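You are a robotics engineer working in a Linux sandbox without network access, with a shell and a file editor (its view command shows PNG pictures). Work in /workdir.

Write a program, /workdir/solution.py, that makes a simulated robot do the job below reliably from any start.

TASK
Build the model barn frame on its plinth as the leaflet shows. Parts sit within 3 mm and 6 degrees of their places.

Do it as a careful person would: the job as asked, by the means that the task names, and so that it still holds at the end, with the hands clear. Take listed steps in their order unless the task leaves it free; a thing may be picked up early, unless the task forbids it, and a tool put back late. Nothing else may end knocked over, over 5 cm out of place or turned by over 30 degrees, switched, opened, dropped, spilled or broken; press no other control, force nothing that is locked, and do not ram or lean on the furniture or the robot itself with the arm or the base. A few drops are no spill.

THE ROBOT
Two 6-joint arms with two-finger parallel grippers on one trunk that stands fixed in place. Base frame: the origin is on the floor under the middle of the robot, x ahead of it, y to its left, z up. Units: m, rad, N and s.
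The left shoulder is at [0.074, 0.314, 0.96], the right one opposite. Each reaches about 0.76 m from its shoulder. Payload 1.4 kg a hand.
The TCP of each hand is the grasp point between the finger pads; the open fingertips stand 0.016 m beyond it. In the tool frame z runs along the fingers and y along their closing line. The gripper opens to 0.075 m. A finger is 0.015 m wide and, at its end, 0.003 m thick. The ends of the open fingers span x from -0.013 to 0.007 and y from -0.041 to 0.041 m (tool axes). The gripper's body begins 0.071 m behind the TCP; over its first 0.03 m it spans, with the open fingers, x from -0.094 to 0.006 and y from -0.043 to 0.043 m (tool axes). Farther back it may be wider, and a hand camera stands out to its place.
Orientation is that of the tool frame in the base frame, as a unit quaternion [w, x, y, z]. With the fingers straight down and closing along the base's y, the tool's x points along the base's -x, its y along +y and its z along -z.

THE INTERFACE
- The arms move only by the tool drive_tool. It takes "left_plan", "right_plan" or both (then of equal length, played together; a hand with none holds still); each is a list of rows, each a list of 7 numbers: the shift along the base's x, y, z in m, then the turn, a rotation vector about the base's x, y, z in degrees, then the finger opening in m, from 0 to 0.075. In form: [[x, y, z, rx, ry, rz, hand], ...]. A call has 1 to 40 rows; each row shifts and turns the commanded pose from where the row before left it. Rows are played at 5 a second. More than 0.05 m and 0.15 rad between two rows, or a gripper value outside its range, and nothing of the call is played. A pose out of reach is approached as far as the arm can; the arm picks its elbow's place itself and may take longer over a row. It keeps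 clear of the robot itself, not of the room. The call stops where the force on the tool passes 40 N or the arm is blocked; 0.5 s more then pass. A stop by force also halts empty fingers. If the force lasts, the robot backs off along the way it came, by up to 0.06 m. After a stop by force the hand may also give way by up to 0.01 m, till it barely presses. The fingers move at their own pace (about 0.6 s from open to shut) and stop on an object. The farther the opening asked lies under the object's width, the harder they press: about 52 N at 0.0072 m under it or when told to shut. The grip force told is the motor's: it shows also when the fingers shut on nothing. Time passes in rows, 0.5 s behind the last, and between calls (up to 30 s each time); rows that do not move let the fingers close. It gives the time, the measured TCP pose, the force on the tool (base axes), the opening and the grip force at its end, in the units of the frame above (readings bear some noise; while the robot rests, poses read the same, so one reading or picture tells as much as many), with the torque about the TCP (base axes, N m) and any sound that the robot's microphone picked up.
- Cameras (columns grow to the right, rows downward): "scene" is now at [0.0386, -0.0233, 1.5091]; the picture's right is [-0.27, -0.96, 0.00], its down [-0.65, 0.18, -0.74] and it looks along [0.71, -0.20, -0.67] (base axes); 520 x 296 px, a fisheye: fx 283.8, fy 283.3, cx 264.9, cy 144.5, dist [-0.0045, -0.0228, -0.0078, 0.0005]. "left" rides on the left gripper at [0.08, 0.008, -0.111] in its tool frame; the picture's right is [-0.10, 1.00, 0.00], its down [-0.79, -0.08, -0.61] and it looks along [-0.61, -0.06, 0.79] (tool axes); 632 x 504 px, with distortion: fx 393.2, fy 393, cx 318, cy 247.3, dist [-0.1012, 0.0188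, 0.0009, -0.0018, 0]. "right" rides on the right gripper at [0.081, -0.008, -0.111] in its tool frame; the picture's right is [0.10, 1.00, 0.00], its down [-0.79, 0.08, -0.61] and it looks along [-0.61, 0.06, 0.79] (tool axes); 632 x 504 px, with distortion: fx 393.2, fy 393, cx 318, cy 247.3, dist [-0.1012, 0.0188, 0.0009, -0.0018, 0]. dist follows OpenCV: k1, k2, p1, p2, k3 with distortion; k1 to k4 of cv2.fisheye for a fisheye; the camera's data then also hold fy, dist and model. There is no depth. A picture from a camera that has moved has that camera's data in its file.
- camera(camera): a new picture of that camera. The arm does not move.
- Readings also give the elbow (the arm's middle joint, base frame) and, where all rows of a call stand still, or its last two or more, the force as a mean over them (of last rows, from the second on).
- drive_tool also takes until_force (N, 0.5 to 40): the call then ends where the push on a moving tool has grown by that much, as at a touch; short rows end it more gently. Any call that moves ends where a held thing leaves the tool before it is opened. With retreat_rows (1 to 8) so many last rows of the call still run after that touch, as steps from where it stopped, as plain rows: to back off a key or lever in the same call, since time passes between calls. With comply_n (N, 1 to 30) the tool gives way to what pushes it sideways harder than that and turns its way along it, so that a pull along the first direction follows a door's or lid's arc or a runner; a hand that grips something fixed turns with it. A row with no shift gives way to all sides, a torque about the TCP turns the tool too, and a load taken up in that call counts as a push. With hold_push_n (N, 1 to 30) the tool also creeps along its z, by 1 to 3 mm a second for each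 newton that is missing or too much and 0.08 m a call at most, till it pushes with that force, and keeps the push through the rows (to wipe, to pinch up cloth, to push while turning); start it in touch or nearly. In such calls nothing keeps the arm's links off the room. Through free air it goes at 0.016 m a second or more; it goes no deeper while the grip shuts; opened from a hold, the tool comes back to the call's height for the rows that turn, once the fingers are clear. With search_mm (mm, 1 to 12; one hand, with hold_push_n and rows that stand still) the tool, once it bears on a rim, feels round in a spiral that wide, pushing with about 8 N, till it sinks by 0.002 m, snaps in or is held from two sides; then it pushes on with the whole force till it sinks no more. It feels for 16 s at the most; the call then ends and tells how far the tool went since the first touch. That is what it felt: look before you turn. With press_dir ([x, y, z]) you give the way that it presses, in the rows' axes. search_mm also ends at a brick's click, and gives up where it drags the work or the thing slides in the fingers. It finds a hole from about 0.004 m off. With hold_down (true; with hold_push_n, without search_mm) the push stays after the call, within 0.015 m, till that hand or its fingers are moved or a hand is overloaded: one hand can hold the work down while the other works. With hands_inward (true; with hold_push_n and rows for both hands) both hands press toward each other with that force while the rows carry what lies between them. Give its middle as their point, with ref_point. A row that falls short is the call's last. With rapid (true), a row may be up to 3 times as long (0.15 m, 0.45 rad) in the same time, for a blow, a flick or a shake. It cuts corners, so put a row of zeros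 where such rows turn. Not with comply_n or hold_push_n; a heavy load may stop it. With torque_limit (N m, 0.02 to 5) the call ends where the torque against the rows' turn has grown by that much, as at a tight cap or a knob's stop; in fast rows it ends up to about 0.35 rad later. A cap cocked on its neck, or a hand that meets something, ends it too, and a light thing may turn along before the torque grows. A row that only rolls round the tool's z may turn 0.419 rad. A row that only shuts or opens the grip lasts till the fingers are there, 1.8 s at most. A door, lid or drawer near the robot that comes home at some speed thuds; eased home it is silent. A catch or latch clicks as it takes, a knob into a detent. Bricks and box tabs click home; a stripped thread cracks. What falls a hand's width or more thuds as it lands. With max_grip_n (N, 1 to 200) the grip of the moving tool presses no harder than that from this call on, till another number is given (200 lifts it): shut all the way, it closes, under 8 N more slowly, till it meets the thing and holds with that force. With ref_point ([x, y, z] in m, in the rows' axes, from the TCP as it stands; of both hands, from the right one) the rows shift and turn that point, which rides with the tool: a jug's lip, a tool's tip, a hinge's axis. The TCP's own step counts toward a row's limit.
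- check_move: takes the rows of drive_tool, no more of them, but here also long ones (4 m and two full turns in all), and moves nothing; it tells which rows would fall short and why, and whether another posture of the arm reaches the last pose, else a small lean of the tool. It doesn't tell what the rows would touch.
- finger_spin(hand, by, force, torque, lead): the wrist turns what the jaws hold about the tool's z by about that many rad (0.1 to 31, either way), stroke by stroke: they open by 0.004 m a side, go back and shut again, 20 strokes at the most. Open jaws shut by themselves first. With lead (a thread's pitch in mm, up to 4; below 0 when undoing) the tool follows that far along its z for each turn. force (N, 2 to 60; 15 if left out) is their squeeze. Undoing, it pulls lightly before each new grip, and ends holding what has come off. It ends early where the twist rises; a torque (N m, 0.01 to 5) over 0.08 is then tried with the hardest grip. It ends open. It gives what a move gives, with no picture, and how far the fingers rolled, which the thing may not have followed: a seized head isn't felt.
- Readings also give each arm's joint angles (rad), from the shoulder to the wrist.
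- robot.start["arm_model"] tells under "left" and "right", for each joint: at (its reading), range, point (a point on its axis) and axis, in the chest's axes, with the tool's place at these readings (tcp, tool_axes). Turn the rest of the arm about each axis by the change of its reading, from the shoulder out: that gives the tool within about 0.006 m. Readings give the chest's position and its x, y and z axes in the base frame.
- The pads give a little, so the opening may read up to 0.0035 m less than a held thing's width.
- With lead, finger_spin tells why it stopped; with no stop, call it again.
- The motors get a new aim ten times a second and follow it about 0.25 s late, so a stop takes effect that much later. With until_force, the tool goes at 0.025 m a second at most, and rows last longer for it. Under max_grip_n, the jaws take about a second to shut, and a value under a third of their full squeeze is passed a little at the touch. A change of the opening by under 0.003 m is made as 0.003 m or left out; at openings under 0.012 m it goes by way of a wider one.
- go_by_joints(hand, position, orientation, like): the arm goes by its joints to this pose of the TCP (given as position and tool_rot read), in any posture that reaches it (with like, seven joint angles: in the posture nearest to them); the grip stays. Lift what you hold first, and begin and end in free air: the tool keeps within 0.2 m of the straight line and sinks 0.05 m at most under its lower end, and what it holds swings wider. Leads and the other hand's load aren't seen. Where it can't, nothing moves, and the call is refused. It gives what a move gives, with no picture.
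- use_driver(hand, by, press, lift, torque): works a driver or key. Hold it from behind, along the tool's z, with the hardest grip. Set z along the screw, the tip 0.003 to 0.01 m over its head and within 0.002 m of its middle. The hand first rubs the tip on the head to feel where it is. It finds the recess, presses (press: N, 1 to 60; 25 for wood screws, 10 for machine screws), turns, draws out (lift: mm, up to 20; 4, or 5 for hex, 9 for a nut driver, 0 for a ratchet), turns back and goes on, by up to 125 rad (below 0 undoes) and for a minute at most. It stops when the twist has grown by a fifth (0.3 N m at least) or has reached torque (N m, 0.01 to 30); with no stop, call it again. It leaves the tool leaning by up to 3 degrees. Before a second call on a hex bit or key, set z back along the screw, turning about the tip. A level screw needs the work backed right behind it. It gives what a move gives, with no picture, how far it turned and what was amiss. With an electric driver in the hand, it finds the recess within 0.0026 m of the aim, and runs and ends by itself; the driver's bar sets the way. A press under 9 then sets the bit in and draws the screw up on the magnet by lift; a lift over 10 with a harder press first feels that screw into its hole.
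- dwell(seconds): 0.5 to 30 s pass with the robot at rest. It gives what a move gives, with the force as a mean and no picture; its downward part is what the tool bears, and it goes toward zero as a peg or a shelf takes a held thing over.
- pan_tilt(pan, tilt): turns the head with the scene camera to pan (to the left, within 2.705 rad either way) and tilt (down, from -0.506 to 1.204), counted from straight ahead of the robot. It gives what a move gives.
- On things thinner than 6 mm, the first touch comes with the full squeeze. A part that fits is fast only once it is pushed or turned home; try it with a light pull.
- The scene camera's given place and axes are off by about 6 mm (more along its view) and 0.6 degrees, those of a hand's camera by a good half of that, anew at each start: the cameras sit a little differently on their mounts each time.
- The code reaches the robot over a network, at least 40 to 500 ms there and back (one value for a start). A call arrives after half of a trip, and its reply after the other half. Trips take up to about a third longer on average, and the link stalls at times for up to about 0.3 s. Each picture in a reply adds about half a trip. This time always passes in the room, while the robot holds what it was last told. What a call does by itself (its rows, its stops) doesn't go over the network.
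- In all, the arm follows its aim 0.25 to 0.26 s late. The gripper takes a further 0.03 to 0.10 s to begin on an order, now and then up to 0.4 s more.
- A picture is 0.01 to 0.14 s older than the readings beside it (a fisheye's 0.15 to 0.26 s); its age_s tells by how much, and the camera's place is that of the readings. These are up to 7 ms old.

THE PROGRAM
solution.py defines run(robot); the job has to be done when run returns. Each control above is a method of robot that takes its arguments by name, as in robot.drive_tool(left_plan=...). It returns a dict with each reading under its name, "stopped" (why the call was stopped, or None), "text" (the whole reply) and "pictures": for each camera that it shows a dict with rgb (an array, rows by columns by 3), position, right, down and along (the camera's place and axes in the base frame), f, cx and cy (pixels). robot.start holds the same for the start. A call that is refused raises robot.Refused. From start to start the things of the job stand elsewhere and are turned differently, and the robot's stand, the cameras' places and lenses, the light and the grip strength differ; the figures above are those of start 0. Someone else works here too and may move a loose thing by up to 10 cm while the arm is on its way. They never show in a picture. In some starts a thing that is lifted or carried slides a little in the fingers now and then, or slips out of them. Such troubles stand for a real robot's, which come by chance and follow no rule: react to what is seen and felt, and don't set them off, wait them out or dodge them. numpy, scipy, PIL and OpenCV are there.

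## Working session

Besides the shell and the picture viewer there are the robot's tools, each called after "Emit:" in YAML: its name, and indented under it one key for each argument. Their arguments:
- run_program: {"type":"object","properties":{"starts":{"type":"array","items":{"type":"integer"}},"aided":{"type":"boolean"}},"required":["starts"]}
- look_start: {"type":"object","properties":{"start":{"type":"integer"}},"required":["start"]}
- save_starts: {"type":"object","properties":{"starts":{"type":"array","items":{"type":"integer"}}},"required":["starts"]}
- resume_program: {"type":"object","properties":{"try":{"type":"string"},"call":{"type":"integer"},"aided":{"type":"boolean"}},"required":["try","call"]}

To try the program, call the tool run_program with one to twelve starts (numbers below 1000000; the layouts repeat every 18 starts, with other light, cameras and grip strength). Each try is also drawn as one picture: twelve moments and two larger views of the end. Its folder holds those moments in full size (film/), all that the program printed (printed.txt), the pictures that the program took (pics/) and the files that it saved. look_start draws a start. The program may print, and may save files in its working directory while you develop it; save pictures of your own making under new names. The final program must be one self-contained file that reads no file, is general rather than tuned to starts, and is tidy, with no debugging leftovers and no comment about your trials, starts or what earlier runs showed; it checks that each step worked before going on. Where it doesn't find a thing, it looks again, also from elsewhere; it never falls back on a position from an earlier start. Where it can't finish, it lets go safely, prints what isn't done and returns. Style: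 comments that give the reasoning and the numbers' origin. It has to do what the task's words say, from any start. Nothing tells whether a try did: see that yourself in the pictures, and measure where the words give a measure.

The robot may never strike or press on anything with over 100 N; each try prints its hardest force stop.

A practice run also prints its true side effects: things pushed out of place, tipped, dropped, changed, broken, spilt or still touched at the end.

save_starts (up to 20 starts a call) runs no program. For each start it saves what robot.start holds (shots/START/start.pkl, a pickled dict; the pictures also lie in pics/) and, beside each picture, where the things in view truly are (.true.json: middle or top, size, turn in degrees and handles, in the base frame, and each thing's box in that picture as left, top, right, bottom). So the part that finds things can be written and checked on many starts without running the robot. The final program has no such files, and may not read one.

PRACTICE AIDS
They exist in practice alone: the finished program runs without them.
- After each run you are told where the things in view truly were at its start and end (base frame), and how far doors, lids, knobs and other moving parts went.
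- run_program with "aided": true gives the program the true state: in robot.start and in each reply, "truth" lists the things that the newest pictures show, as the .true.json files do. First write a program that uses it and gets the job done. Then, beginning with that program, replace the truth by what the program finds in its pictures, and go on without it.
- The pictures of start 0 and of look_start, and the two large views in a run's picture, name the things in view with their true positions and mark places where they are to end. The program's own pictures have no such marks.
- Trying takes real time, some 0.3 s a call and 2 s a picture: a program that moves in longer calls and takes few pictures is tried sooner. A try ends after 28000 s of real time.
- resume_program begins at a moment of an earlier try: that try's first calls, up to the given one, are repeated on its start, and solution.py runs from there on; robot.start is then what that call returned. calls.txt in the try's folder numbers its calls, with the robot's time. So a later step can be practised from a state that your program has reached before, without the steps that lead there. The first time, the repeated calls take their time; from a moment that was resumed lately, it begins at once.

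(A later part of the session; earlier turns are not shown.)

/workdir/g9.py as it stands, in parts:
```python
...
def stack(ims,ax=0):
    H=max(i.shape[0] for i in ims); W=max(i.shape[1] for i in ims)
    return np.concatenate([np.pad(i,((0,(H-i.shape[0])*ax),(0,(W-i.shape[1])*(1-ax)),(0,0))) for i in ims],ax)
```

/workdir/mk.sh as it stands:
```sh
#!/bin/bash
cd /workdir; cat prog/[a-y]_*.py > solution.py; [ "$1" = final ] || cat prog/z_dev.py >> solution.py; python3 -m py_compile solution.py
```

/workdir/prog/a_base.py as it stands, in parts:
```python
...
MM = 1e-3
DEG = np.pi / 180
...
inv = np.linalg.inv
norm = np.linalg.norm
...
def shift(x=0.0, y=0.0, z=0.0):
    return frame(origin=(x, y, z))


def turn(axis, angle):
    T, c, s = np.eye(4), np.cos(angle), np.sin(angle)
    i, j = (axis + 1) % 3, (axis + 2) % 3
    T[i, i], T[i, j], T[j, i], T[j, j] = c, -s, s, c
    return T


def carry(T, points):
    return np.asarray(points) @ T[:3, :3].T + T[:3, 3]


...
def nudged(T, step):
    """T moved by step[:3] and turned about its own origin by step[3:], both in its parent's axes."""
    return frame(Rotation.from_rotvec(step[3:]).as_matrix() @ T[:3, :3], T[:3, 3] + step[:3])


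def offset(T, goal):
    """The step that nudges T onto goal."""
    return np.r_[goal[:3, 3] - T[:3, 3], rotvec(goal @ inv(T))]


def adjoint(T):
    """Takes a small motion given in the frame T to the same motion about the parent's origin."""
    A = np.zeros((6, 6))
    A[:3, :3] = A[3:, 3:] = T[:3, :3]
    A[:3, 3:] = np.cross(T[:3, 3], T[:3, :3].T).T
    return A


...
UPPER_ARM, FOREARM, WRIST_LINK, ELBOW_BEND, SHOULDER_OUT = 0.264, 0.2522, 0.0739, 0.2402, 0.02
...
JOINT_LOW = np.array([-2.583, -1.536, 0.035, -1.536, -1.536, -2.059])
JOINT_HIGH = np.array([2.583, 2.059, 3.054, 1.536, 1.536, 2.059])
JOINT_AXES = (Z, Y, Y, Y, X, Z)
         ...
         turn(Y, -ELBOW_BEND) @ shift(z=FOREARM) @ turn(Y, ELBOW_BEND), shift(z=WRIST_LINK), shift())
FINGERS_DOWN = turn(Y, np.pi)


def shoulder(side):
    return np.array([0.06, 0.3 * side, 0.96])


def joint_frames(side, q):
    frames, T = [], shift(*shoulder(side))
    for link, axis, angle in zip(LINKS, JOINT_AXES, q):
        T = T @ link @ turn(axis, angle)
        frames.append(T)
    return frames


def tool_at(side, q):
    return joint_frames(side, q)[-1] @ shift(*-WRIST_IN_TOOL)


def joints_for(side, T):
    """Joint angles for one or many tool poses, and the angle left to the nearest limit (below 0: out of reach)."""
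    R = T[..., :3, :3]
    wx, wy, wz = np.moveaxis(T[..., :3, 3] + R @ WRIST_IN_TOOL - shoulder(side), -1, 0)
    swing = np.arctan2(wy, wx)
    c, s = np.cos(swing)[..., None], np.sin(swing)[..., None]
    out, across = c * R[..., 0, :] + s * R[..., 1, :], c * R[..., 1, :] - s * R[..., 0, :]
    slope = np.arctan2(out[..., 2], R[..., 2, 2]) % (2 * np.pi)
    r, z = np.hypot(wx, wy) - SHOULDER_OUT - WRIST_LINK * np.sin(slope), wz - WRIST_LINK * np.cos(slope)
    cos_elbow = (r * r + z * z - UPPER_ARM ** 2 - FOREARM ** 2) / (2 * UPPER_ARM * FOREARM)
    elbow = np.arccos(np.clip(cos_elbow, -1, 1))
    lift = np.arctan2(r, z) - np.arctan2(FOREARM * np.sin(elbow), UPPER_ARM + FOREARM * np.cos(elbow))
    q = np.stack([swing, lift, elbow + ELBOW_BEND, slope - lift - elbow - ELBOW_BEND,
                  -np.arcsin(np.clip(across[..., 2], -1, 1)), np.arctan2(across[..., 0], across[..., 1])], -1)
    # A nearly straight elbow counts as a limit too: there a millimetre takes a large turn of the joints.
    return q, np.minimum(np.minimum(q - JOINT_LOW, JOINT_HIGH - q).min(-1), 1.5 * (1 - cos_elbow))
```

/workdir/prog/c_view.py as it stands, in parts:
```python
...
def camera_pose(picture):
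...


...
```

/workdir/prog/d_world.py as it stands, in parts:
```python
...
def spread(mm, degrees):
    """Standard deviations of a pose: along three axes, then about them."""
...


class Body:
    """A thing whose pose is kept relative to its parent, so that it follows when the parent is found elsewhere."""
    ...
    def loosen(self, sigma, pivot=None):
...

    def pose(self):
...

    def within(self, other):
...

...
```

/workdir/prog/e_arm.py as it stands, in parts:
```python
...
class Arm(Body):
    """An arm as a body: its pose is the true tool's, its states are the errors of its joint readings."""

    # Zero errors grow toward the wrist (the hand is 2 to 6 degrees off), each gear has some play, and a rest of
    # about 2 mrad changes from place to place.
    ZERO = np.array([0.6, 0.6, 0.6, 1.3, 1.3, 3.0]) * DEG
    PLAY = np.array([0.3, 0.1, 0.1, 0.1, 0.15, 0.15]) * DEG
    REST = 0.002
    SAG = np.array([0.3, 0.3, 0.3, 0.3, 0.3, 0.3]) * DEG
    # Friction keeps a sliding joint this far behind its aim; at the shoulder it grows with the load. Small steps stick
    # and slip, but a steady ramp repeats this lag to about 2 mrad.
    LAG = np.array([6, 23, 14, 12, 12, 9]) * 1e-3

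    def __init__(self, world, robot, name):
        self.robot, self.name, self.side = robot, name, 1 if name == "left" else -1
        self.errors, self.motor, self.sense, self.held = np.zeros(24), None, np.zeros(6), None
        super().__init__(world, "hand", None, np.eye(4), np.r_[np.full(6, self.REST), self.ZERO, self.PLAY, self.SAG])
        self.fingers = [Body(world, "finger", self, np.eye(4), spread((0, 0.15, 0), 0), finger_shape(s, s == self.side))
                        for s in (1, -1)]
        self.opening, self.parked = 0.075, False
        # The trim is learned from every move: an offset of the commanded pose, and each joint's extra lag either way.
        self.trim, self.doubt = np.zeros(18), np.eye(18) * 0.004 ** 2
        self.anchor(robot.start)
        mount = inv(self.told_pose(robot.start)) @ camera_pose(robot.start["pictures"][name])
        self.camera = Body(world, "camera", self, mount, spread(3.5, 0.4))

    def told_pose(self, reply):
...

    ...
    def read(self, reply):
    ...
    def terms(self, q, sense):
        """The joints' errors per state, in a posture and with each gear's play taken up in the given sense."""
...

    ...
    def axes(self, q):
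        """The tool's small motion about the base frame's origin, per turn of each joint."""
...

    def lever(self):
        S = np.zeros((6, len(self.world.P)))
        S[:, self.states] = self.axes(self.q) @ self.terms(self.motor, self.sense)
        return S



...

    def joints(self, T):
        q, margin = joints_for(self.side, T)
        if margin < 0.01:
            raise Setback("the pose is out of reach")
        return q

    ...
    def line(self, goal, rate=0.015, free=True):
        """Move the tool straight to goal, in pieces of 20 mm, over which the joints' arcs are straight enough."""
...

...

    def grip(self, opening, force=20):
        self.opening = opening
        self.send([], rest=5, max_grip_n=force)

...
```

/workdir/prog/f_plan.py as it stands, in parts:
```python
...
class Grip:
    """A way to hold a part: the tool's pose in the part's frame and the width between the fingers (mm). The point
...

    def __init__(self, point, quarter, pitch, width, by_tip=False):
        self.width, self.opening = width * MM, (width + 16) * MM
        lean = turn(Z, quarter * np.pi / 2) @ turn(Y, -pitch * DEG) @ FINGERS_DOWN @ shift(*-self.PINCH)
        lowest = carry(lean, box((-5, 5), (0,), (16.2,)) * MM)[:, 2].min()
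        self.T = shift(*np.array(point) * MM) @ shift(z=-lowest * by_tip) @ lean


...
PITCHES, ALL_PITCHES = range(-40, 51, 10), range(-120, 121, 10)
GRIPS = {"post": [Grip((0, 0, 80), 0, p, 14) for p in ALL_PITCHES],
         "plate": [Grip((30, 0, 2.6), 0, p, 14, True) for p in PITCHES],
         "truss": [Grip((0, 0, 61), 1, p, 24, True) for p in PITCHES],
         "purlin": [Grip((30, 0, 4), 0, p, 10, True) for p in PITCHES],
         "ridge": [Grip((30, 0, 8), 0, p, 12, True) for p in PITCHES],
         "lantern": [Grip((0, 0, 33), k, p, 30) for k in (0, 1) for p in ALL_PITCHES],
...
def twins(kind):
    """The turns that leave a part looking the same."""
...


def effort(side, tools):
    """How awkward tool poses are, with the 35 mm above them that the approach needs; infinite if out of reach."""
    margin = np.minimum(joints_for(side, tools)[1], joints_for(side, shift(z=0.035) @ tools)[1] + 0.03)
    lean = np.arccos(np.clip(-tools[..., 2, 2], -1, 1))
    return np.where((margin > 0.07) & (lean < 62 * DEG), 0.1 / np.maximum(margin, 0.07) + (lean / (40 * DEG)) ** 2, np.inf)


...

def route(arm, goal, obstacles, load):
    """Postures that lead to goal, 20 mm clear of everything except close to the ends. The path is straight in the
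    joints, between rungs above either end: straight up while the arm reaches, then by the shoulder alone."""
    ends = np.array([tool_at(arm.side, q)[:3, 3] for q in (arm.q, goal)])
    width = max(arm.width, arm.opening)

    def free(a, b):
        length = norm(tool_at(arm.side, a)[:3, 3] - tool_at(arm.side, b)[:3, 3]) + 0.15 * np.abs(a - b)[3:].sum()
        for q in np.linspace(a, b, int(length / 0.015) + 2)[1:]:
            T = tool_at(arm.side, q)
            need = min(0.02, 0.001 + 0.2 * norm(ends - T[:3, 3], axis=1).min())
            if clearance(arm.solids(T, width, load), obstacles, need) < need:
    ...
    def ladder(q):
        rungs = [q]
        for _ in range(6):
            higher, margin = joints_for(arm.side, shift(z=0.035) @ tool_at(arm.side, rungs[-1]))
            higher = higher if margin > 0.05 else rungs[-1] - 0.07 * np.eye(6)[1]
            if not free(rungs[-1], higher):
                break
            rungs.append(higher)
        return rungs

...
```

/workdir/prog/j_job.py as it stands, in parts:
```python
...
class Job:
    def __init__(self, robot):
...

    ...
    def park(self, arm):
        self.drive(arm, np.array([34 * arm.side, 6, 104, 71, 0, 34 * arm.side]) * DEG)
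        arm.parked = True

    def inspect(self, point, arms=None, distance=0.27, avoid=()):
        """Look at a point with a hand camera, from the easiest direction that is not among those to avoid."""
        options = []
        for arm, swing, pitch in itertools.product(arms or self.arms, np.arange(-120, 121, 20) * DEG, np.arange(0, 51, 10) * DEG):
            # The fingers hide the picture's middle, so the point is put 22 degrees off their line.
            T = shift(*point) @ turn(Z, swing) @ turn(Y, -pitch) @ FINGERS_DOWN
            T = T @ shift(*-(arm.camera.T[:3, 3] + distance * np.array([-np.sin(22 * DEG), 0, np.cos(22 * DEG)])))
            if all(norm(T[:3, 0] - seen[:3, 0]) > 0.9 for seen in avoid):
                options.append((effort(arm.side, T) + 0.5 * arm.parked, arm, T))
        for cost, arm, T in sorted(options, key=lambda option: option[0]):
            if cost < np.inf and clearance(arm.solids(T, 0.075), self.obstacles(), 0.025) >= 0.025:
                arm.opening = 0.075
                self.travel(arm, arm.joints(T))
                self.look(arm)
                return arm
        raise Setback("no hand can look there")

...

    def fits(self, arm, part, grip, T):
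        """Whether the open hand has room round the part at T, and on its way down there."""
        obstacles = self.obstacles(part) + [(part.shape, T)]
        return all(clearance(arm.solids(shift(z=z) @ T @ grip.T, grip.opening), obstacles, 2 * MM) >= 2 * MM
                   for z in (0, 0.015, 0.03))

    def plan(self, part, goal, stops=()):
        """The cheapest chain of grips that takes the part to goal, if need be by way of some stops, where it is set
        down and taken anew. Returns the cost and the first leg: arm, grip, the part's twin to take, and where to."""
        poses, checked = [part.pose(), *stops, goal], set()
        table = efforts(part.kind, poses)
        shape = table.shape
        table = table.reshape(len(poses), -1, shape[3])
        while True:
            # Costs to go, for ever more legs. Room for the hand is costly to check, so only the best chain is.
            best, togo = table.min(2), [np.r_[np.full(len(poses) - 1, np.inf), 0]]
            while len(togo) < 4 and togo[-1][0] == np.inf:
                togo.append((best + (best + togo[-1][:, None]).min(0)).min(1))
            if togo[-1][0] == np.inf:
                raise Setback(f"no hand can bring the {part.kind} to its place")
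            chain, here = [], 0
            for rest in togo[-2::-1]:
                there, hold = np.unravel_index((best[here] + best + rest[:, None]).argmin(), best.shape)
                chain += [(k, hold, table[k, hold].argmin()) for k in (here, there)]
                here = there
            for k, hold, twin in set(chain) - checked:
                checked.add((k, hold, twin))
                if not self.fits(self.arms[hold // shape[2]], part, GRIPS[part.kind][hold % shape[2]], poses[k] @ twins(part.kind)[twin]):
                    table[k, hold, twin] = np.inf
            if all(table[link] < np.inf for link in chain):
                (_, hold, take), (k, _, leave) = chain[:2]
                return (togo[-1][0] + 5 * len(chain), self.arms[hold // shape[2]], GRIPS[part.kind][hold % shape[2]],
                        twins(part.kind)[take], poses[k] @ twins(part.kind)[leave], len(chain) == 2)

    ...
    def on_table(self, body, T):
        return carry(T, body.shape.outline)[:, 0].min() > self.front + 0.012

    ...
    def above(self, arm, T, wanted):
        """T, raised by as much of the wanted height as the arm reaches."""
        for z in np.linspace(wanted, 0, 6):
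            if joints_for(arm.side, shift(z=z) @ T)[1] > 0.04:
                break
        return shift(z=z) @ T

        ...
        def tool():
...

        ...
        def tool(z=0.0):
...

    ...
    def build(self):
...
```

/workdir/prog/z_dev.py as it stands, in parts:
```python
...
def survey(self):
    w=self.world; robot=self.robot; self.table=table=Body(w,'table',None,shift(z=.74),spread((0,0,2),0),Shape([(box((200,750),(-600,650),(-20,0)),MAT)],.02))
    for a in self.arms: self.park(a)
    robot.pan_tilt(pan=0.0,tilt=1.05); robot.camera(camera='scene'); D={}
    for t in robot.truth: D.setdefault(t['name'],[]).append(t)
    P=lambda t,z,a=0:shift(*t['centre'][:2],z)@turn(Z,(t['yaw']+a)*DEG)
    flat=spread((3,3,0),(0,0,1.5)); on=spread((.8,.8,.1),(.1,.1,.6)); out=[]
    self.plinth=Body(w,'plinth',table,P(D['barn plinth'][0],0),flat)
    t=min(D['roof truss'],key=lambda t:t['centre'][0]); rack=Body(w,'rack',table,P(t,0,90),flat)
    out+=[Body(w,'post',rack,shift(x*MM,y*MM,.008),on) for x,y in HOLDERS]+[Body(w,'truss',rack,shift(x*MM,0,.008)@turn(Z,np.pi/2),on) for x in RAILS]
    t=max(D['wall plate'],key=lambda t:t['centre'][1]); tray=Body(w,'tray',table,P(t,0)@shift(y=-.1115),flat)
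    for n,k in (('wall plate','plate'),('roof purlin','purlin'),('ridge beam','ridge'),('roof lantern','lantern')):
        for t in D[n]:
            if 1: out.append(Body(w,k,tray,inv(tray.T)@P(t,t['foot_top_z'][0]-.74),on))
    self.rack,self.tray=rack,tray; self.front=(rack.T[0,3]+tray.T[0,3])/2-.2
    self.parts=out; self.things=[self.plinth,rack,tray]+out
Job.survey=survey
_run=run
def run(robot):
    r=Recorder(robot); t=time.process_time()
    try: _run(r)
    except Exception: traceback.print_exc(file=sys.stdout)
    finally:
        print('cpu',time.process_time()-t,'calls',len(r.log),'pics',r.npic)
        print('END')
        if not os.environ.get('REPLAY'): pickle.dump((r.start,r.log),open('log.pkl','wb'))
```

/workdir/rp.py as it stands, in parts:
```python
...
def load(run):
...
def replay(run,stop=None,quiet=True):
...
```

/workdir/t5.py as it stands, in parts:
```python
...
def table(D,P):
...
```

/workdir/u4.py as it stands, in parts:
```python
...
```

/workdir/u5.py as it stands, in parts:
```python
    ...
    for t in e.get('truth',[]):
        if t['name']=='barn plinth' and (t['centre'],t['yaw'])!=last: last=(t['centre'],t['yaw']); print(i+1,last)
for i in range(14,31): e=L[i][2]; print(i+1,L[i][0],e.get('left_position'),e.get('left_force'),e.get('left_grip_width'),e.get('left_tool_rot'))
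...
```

```bash
cd /workdir; cat > u6.py <<'E'
exec(open('rp.py').read())
out={}
_l=Job.look
def look(self,arm):
    res=_l(self,arm)
    n={b:sum(v[0] for k,v in res.items() if k.within(b)) for b in (self.plinth,self.rack,self.tray)}; b=max(n,key=n.get)
    t=[t for t in self.robot.truth if t['name']=='barn plinth']
    if t: self.tp=(tuple(t[0]['centre'][:2]),t[0]['yaw'])
    if not hasattr(self,'b0'): self.b0={k.kind:k.pose() for k in ()}
    if n[b]>300: rec.append(dict(side=arm.side,motor=arm.motor,sense=arm.sense,T=inv(b.pose())@arm.pose(),C=inv(b.pose())@arm.camera.pose(),board=b.kind,tp=self.tp,held=arm.held is not None,B=b.pose(),i=len(self.robot.log)))
    return res
Job.look=look
for r in sys.argv[1:]:
    rec=[]; job=replay(r); pickle.dump((rec,job.robot.log[3][2]['truth']),open('tmp/rec_%s.pkl'%r.split('start')[1],'wb')); print(r,len(rec))
E
(python3 u6.py runs/012_start0 runs/012_start8 | grep runs/ &  python3 u6.py runs/012_start9 runs/012_start17 | grep runs/; wait)
cat > u7.py <<'E'
exec(open('dv.py').read())
from scipy.optimize import least_squares
def loads(side,q):
    fr=joint_frames(side,q); w=carry(fr[-1],[0.01,0,0.06])
    return np.array([np.cross(w-T[:3,3],[0,0,-1])@T[:3,a]/l for T,a,l in zip(fr,JOINT_AXES,(1,.4,.25,.1,.05,.01))])
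for s in (0,8,9,17):
    rec,truth=pickle.load(open(f'tmp/rec_{s}.pkl','rb')); D={}
    for t in truth: D.setdefault(t['name'],[]).append(t)
    P=lambda t,a=0:shift(*t['centre'][:2],.74)@turn(Z,(t['yaw']+a)*DEG)
    B0={'rack':P(min(D['roof truss'],key=lambda t:t['centre'][0]),90),'tray':P(max(D['wall plate'],key=lambda t:t['centre'][1]))@shift(y=-.1115)}
    for side in (1,-1):
        R=[r for r in rec if r['side']==side]
        if len(R)<15: continue
        keys=sorted({(r['board'],r['tp'] if r['board']=='plinth' else 0) for r in R},key=str)
        def board(r,x):
            k=keys.index((r['board'],r['tp'] if r['board']=='plinth' else 0))
            B=B0[r['board']] if r['board']!='plinth' else shift(*r['tp'][0],.74)@turn(Z,r['tp'][1]*DEG)
            if B[:3,0]@r['B'][:3,0]<0: B=B@turn(Z,np.pi)
            return nudged(B,np.r_[x[3*k:3*k+2],0,0,0,x[3*k+2]])
        for r in R: r['load']=loads(side,r['motor'])
        print('start',s,side,len(R),'raw',np.round([offset(tool_at(side,r['motor']),board(r,np.zeros(60))@r['T'])*np.r_[[1e3]*3,[1/DEG]*3] for r in R[::len(R)//4]],1).tolist())
        for name,use in (('zero+play',(1,1,0,0,0)),('+sag',(1,1,1,0,0)),('+tool',(1,1,0,1,0)),('+sag+tool',(1,1,1,1,0)),('+sag+tool+base',(1,1,1,1,1))):
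            def f(x):
                e=[offset(nudged(shift(*shoulder(side)),x[24:30]*use[4])@shift(*-shoulder(side))@tool_at(side,r['motor']+x[:6]+x[6:12]*r['sense']+use[2]*x[12:18]*r['load'])@nudged(np.eye(4),x[18:24]*use[3]),board(r,x[30:])@r['T']) for r in R]
                return np.array(e)/np.r_[[1e-3]*3,[.2*DEG]*3]
            pri=np.r_[[.05]*6,[.005]*6,[.02]*6,[.005]*3,[.05]*3,[.005]*3,[.01]*3,[.0003,.0003,.004]*len(keys)]
            x=least_squares(lambda x:np.r_[f(x).ravel(),x/pri],np.zeros(len(pri)),x_scale=pri).x
            print('  %-15s'%name,'rms',np.sqrt((f(x)**2).mean(0)),'zero',x[:6]/DEG,*(['sag',x[12:18]/DEG] if use[2] else []),*(['tool',x[18:21]*1e3,x[21:24]/DEG] if use[3] else []),*(['base',x[24:27]*1e3,x[27:30]/DEG] if use[4] else []))
E
python3 u7.py | sed 's/  */ /g'
```

```text
runs/012_start0 62
runs/012_start8 113
runs/012_start9 106
runs/012_start17 115
start 0 1 62 raw [[-2.1, -0.8, 1.9, -2.3, -2.8, 1.6], [-3.4, -8.0, 4.1, -3.3, -2.6, 1.0], [-4.4, -9.7, 1.6, -3.3, -2.2, 1.2], [-1.7, 1.4, 3.0, -1.1, -4.3, 1.8], [-1.0, -6.6, 3.7, -2.5, -3.6, 1.5]]
 zero+play rms [2.56 2.55 2.69 1.38 1.51 0.83] zero [ 0.05 -3.38 4.65 -5.15 1.27 -1.34]
 +sag rms [2.2 2.65 1.25 1.43 1.59 0.8 ] zero [ 0.05 -6.77 5.54 -5.25 1.29 -1.35] sag [ 0. 3.12 -0.59 0.03 -0.36 -0.49]
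 +tool rms [2.66 2.37 2.04 1.5 1.44 0.69] zero [ 0.15 -2.37 4.53 -5.88 1.31 -0.84] tool [ 1.98 -1.41 -6.87] [-0.08 -0.2 -0.49]
 +sag+tool rms [2.09 2.52 1.23 1.46 1.47 0.71] zero [ 0.07 -6.05 5.22 -5.02 1.31 -0.77] sag [-0. 2.85 -0.91 -0.16 0.07 -0.78] tool [ 2.41 -0.75 -0.8 ] [-0.08 -0.05 -0.58]
 +sag+tool+base rms [0.4 0.47 0.41 0.28 0.52 0.46] zero [ 0.62 -0.56 0.73 -3.51 1.61 -0.58] sag [-0. 1.01 -0.84 -0.02 -0.15 0.65] tool [ 0.34 -0.52 -4.99] [-0.03 0.17 -0.45] base [-16.26 0.75 -5.32] [ 0.09 -1.03 0.02]
start 8 1 87 raw [[2.0, 1.1, -2.7, 0.6, 1.2, -2.3], [-1.1, -7.9, 2.4, -1.5, -0.2, -2.9], [-2.2, -6.7, 2.6, -1.3, 0.2, -2.9], [-2.3, -2.3, 2.1, -0.5, 0.9, -3.2], [1.0, 1.4, 0.4, 0.2, 0.2, -2.7]]
 zero+play rms [0.97 1.44 1.56 2.51 1.7 0.61] zero [ 0.25 0.3 -0.42 1.04 0.46 2.81]
 +sag rms [0.96 1.12 1.55 2.22 1.51 0.62] zero [ 0.24 0.29 -0.21 1.03 0.51 2.77] sag [-0. 0.06 -0.24 -0.15 -2.42 -0.76]
 +tool rms [1.09 1.09 1.54 2.08 1.34 0.61] zero [ 0.16 0.25 -0.32 0.7 0.48 1.5 ] tool [ 1.4 1.5 -0.3] [0.04 0.47 1.13]
 +sag+tool rms [1.13 1.05 1.56 2.05 1.3 0.6 ] zero [ 0.15 0.21 -0.38 0.84 0.48 1.49] sag [ 0. 0.04 -0.06 -1.04 0.03 -0.67] tool [1.6 1.48 0.19] [0.03 0.49 1.12]
 +sag+tool+base rms [0.35 0.52 0.57 0.36 0.39 0.47] zero [ 0.41 -0.23 1.32 0.62 0.92 1.64] sag [-0. 0.72 -0.52 0.27 0.23 -0.46] tool [ 0.67 0.85 -3.01] [0.06 0.11 1.42] base [ 5.37 -2.94 -3.14] [ 0.2 -1.15 0.02]
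start 8 -1 26 raw [[-2.0, -11.2, -0.9, -1.8, 3.0, 1.4], [3.5, -17.4, -9.8, -3.6, 2.1, 1.2], [-2.6, -10.6, -3.7, -1.9, 3.5, 1.8], [6.4, -18.1, -7.1, -4.2, 1.6, 1.4], [-2.0, -6.8, -5.4, -1.5, 3.5, 2.0]]
 zero+play rms [1.51 1.07 1.77 1.69 1.09 0.89] zero [-1.15 2.1 -3.02 4.89 -0.37 -1.7 ]
 +sag rms [1.25 1.16 1.18 1.16 0.85 0.78] zero [-1.19 0.66 -5.03 4.56 -0.41 -1.96] sag [0. 1.1 2.2 0.61 1.79 1.15]
 +tool rms [0.78 1.27 1.58 0.96 0.7 0.81] zero [-1.39 2.38 -2.54 3.96 0.36 -0.65] tool [-0.38 3.12 -4.04] [-0.92 0.18 -1.44]
 +sag+tool rms [0.85 1.13 1.34 0.91 0.75 0.77] zero [-1.45 1.11 -3.2 4.03 0.08 -0.71] sag [-0. 0.68 1.05 0.02 0.88 0.99] tool [-1.14 2.88 -1.87] [-0.62 0.16 -1.43]
 +sag+tool+base rms [0.62 0.56 0.65 0.41 0.64 0.64] zero [-0.27 0.87 -0.42 3.44 -0.83 -0.75] sag [-0. 0.46 0.2 0.51 -0.02 0.64] tool [ 1.96 0.01 -1.39] [-0.15 -0.11 -0.76] base [12.83 -2.05 0.23] [-0.05 -1.04 -0.01]
start 9 1 87 raw [[-1.1, 6.7, -0.9, 1.1, 1.5, -1.2], [3.0, 7.7, -3.0, 1.9, 0.8, -1.1], [-0.3, 4.1, -0.1, 0.8, 1.5, -0.7], [-2.3, 0.5, 0.4, 0.0, 1.7, -1.2], [-3.1, -0.2, 0.8, -0.1, 1.8, -1.2]]
 zero+play rms [0.82 1.04 1.25 1.68 0.98 0.45] zero [ 0.5 0.86 -1.13 2. 0.31 0.97]
 +sag rms [0.71 1.02 1.24 1.58 0.83 0.44] zero [ 0.51 0.47 -1.6 1.91 0.32 1. ] sag [-0. 0.3 0.59 0.41 -0.29 -0.65]
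 +tool rms [0.73 0.92 1.24 1.6 0.74 0.42] zero [ 0.48 0.87 -1.08 1.75 0.18 0.56] tool [ 0.99 0.2 -0.38] [0.16 0.25 0.51]
 +sag+tool rms [0.75 0.98 1.23 1.4 0.65 0.42] zero [ 0.48 0.29 -1.48 1.9 0.19 0.56] sag [ 0. 0.37 0.38 0.21 0.72 -0.13] tool [1.04 0.26 0.96] [0.14 0.3 0.5 ]
 +sag+tool+base rms [0.39 0.37 0.39 0.31 0.42 0.38] zero [ 0.22 0.27 -0.01 1.75 0.69 0.58] sag [-0. 0.39 -0.12 0.62 0.5 -0.54] tool [ 0.81 0.33 -0.13] [0.08 0.06 0.5 ] base [ 5.54 -0.25 -1.33] [ 0.08 -0.86 0.01]
start 9 -1 19 raw [[-2.7, -4.2, 1.1, 0.3, 1.4, 2.8], [-3.6, -2.3, 0.8, 0.1, 1.6, 3.0], [2.3, -4.2, -0.3, -0.6, 0.8, 3.0], [-3.3, -2.9, 0.2, -0.2, 1.6, 2.9], [2.1, -5.6, -0.4, -1.0, 0.7, 3.1]]
 zero+play rms [0.56 0.66 1.28 0.99 0.44 0.46] zero [-0.53 0.55 -0.91 1.77 -0.83 -2.84]
 +sag rms [0.58 0.56 0.87 0.76 0.62 0.44] zero [-0.54 0.34 -3.32 1.7 -0.83 -2.87] sag [-0. 0.16 2.46 0.27 0.91 -0.06]
 +tool rms [0.49 0.63 1.05 0.45 0.37 0.43] zero [-0.88 0.66 0.24 0.11 -0.59 -1.34] tool [-0.77 2.32 -5.44] [-0.35 0.42 -1.93]
 +sag+tool rms [0.42 0.6 0.71 0.41 0.39 0.42] zero [-0.8 0.67 -2.3 0.22 -0.78 -1.48] sag [ 0. 0.03 2.36 0.04 0.19 -0.01] tool [-0.13 1.14 -5.34] [-0.13 0.45 -1.76]
 +sag+tool+base rms [0.38 0.38 0.32 0.28 0.31 0.39] zero [-0.28 -0.12 0.13 0.88 -1.21 -1.65] sag [ 0. 0.46 0.23 0.11 0.08 -0.07] tool [ 1.4 -1.32 -0.88] [ 0.05 0.17 -1.32] base [ 4.6 -0.51 0.87] [-0.11 -0.5 -0.01]
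start 17 1 115 raw [[-3.3, 0.3, -1.3, -0.7, 2.6, -0.5], [-3.7, 4.4, -2.3, -0.2, 3.4, -0.5], [-2.2, 3.9, 1.2, 0.1, 3.2, -0.7], [1.9, 13.8, -12.3, 3.2, 3.1, -0.8], [-3.4, -1.6, -1.2, -1.1, 3.1, -0.8]]
 zero+play rms [1.55 2.07 1.73 1.58 1.5 0.92] zero [ 1.13 1.62 -2.07 3.6 1.03 1.31]
 +sag rms [1.47 2.01 1.62 1.42 0.91 0.76] zero [ 1.11 0.97 -2.22 3.37 1. 1.11] sag [ 0. 0.44 0.41 0.53 -0. 3.63]
 +tool rms [1.41 2.14 1.73 1.57 1.52 0.94] zero [ 1.21 1.55 -1.86 3.42 1.06 0.62] tool [-0.14 -0.3 -0.47] [-0.06 0.03 0.7 ]
 +sag+tool rms [1.3 2.1 1.59 1.38 0.75 0.82] zero [ 1.19 0.34 -2.08 3.42 1.09 0.46] sag [0. 0.69 0.46 0.62 0.11 3.72] tool [-0.4 -0.55 1.81] [-0.2 0.09 0.6 ]
 +sag+tool+base rms [0.46 0.41 0.59 0.42 0.45 0.5 ] zero [ 0.7 -0.3 0.66 3.23 1.44 0.46] sag [ 0. 0.82 -0.78 0.66 0.72 2.12] tool [ 1.23 0.11 -1.59] [-0.05 0.11 0.44] base [11.95 -0.09 -4.53] [ 0.44 -0.79 0.03]
```

```bash
cd /workdir; python3 - <<'E'
s=open('prog/a_base.py').read()
s=s.replace('''def joints_for(side, T):
    """Joint angles for one or many tool poses, and the angle left to the nearest limit (below 0: out of reach)."""''','''def joints_for(side, T, zero=0.0):
    """Joint angles for one or many tool poses, and the angle left to the nearest limit (below 0: out of reach).
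    The limits hold for the motors, which read zero less than the true joints."""''')
s=s.replace('''    return q, np.minimum(np.minimum(q - JOINT_LOW, JOINT_HIGH - q).min(-1), 1.5 * (1 - cos_elbow))''','''    motor = q - zero
    straight = 1.5 * (1 - np.maximum(cos_elbow, np.cos(np.maximum(motor[..., 2] - ELBOW_BEND, 0))))
    return q, np.minimum(np.minimum(motor - JOINT_LOW, JOINT_HIGH - motor).min(-1), straight)''')
s=s.replace('''FINGERS_DOWN = turn(Y, np.pi)
''','''FINGERS_DOWN = turn(Y, np.pi)
# With the hands out to the sides and pointing down, the head sees the whole table.
PARKED = {side: np.array([34 * side, 6, 104, 71, 0, 34 * side]) * DEG for side in (1, -1)}
''')
open('prog/a_base.py','w').write(s)

s=open('prog/e_arm.py').read()
s=s.replace("ZERO = np.array([0.6, 0.6, 0.6, 1.3, 1.3, 3.0]) * DEG","ZERO = np.array([0.5, 0.5, 0.6, 2.5, 1.3, 2.5]) * DEG")
s=s.replace("SAG = np.array([0.3, 0.3, 0.3, 0.3, 0.3, 0.3]) * DEG","SAG = np.full(6, 0.6) * DEG")
s=s.replace('''        super().__init__(world, "hand", None, np.eye(4), np.r_[np.full(6, self.REST), self.ZERO, self.PLAY, self.SAG])
''','''        mount = Body(world, "mount", None, np.eye(4), spread(0, 0))
        mount.loosen(spread(15, (0.25, 1, 0)), shoulder(self.side))
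        super().__init__(world, "hand", mount, np.eye(4), np.r_[np.full(6, self.REST), self.ZERO, self.PLAY, self.SAG])
''')
s=s.replace('''        mount = inv(self.told_pose(robot.start)) @ camera_pose(robot.start["pictures"][name])
        self.camera = Body(world, "camera", self, mount, spread(3.5, 0.4))
''','''        bracket = inv(self.told_pose(robot.start)) @ camera_pose(robot.start["pictures"][name])
        self.camera = Body(world, "camera", self, bracket, spread(3.5, 0.4))
        # The errors make up for one another so far that the fingertips lie within some millimetres of their readings.
        H = (adjoint(shift(*-self.T[:3, 3])) @ self.lever())[:3]
        world.P = world.P - world.P @ H.T @ inv(H @ world.P @ H.T + np.eye(3) * (4 * MM) ** 2) @ H @ world.P
''')
s=s.replace('''        S = np.zeros((6, len(self.world.P)))
        S[:, self.states] = self.axes(self.q) @ self.terms(self.motor, self.sense)
''','''        S = self.parent.lever()
        S[:, self.states] = adjoint(self.parent.T) @ self.axes(self.q) @ self.terms(self.motor, self.sense)
''')
s=s.replace('''    def joints(self, T):
        q, margin = joints_for(self.side, T)
''','''    def tool(self, q):
        return self.parent.T @ tool_at(self.side, q)

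    def solve(self, T):
        return joints_for(self.side, inv(self.parent.T) @ T, self.errors[6:12] + self.errors[18:] * [0, 1, 1, 0, 0, 0])

    def joints(self, T):
        q, margin = self.solve(T)
''')
s=s.replace("def grip(self, opening, force=20):","def grip(self, opening, force=40):")
open('prog/e_arm.py','w').write(s)

s=open('prog/f_plan.py').read()
s=s.replace("joints_for(arm.side, shift(z=0.035) @ tool_at(arm.side, rungs[-1]))","arm.solve(shift(z=0.035) @ arm.tool(rungs[-1]))").replace("tool_at(arm.side, ","arm.tool(")
a=s.index("def effort("); b=s.index("def route(")
s=s[:a]+s[b:]
s=s.replace("def __init__(self, point, quarter, pitch, width, by_tip=False):\n        self.width, self.opening = width * MM, (width + 16) * MM","def __init__(self, point, quarter, pitch, width, by_tip=False, cost=0.0):\n        self.width, self.opening, self.cost = width * MM, (width + 16) * MM, cost")
for k,z,w in (("plate",2.6,14),("purlin",4,10),("ridge",8,12)):
    s=s.replace(f'[Grip((30, 0, {z}), 0, p, {w}, True) for p in PITCHES]',f'[Grip((x, 0, {z}), 0, p, {w}, True, x < 0) for x in (30, -35) for p in PITCHES]')
open('prog/f_plan.py','w').write(s)

s=open('prog/j_job.py').read()
s=s.replace("effort(arm.side, T)","self.effort(arm, T)").replace(" efforts("," self.efforts(").replace("joints_for(arm.side, shift(z=z) @ T)","arm.solve(shift(z=z) @ T)")
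s=s.replace("np.array([34 * arm.side, 6, 104, 71, 0, 34 * arm.side]) * DEG","PARKED[arm.side]")
s=s.replace('''    def fits(self''','''    def effort(self, arm, tools):
        """How awkward tool poses are, with the 35 mm above them that the approach needs. It is infinite out of reach,
        and where the hand leans so far that its camera would meet the table."""
        margin = np.minimum(arm.solve(tools)[1], arm.solve(shift(z=0.035) @ tools)[1] + 0.03)
        lean = np.arccos(np.clip(-tools[..., 2, 2], -1, 1))
        fine = (margin > 0.07) & (lean < 62 * DEG) & ((tools @ arm.camera.T)[..., 2, 3] > self.table.T[2, 3] + 0.04)
        return np.where(fine, 0.1 / np.maximum(margin, 0.07) + (lean / (40 * DEG)) ** 2, np.inf)

    def efforts(self, kind, poses):
        """The efforts of holding a part at each pose: an array by pose, arm, grip and twin."""
        tools = np.asarray(poses)[:, None, None] @ twins(kind) @ np.array([grip.T for grip in GRIPS[kind]])[:, None]
        return np.stack([self.effort(arm, tools) for arm in self.arms], 1) + [[grip.cost / 2] for grip in GRIPS[kind]]

    def fits(self''')
s=s.replace("self.front + 0.012","self.front + 0.008")
open('prog/j_job.py','w').write(s)

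s=open('prog/z_dev.py').read()
s=s.replace('''    try: _run(r)
    except Exception: traceback.print_exc(file=sys.stdout)
''','''    try:
        job=Job(r); job.survey(); job.build()
    except Exception as e:
        print('FAIL',repr(e)[:150],[f.name for f in traceback.extract_tb(e.__traceback__)])
        try: post(job)
        except Exception: traceback.print_exc(file=sys.stdout)
''')
s=s.replace("_run=run\n",'''NAMES={'barn post':'post','wall plate':'plate','roof truss':'truss','roof purlin':'purlin','ridge beam':'ridge','roof lantern':'lantern'}
def post(job):
    r=job.robot
    for a in job.arms:
        if a.held and a.width<.003:
            part=a.held; print('DROP',part.kind,'from',part.pose()[:3,3]*1e3); a.held=None; job.things.remove(part); job.parts.remove(part)
            a.grip(.05); a.line(job.above(a,a.pose(),.04)); job.park(a); r.camera(camera='scene')
            for t in r.truth:
                if NAMES.get(t['name'])==part.kind and min([norm(carry(p.pose(),p.shape.middle)-t['centre']) for p in job.parts if p.kind==part.kind]+[1])>.02:
                    print('LIES',t); seen=[]
                    for k in range(3): seen.append(job.inspect(t['centre'],avoid=seen).pose())
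''')
s=s.replace("    low={b","    if 'err' in out and 'slip' in out and res.get(part,(0,0))[1]<.5: print('BADFIT',end=' ')\n    low={b")
open('prog/z_dev.py','w').write(s)
E
./mk.sh; python3 u4.py | sed 's/np.float64//g; s/array//g' | grep plinth | cut -c1-100 | head -8
```

```text
0 plinth [561. 108.] -97.0 85.91252708431473 [(([425. , 106.9]), -90, (31.5)), (([440. , 106.9]), -9
1 plinth [419.  22.] -99.0 12.779431605934317 [(([320. ,   5.3]), -97, (15.8)), (([320. ,  20.3]), -
2 plinth [612. 113.] -84.0 100.10844236032435 [(([425. , 108.8]), -90, (32.5)), (([440. , 108.8]), -
3 plinth [559.  12.] -76.0 79.03943687524439 [(([425. ,  -4.8]), -90, (24.8)), (([425. ,  10.2]), -9
4 plinth [481. 158.] -86.0 23.413160016584992 [(([335., 144.]), -90, (23.0)), (([350., 144.]), -90, 
5 plinth [508.  25.] 147.0 47.7053409176932 [(([380. ,  -7.8]), 90, (20.9)), (([380. ,   7.2]), 90, 
6 plinth [573. -42.] -92.0 86.8901733934198 [(([425. , -27.8]), -90, (24.3)), (([425. , -42.8]), -90
7 plinth [610.  12.] -89.0 107.8302102774763 [(([425. , -10.7]), -90, (25.0)), (([425. ,   4.3]), -9
```

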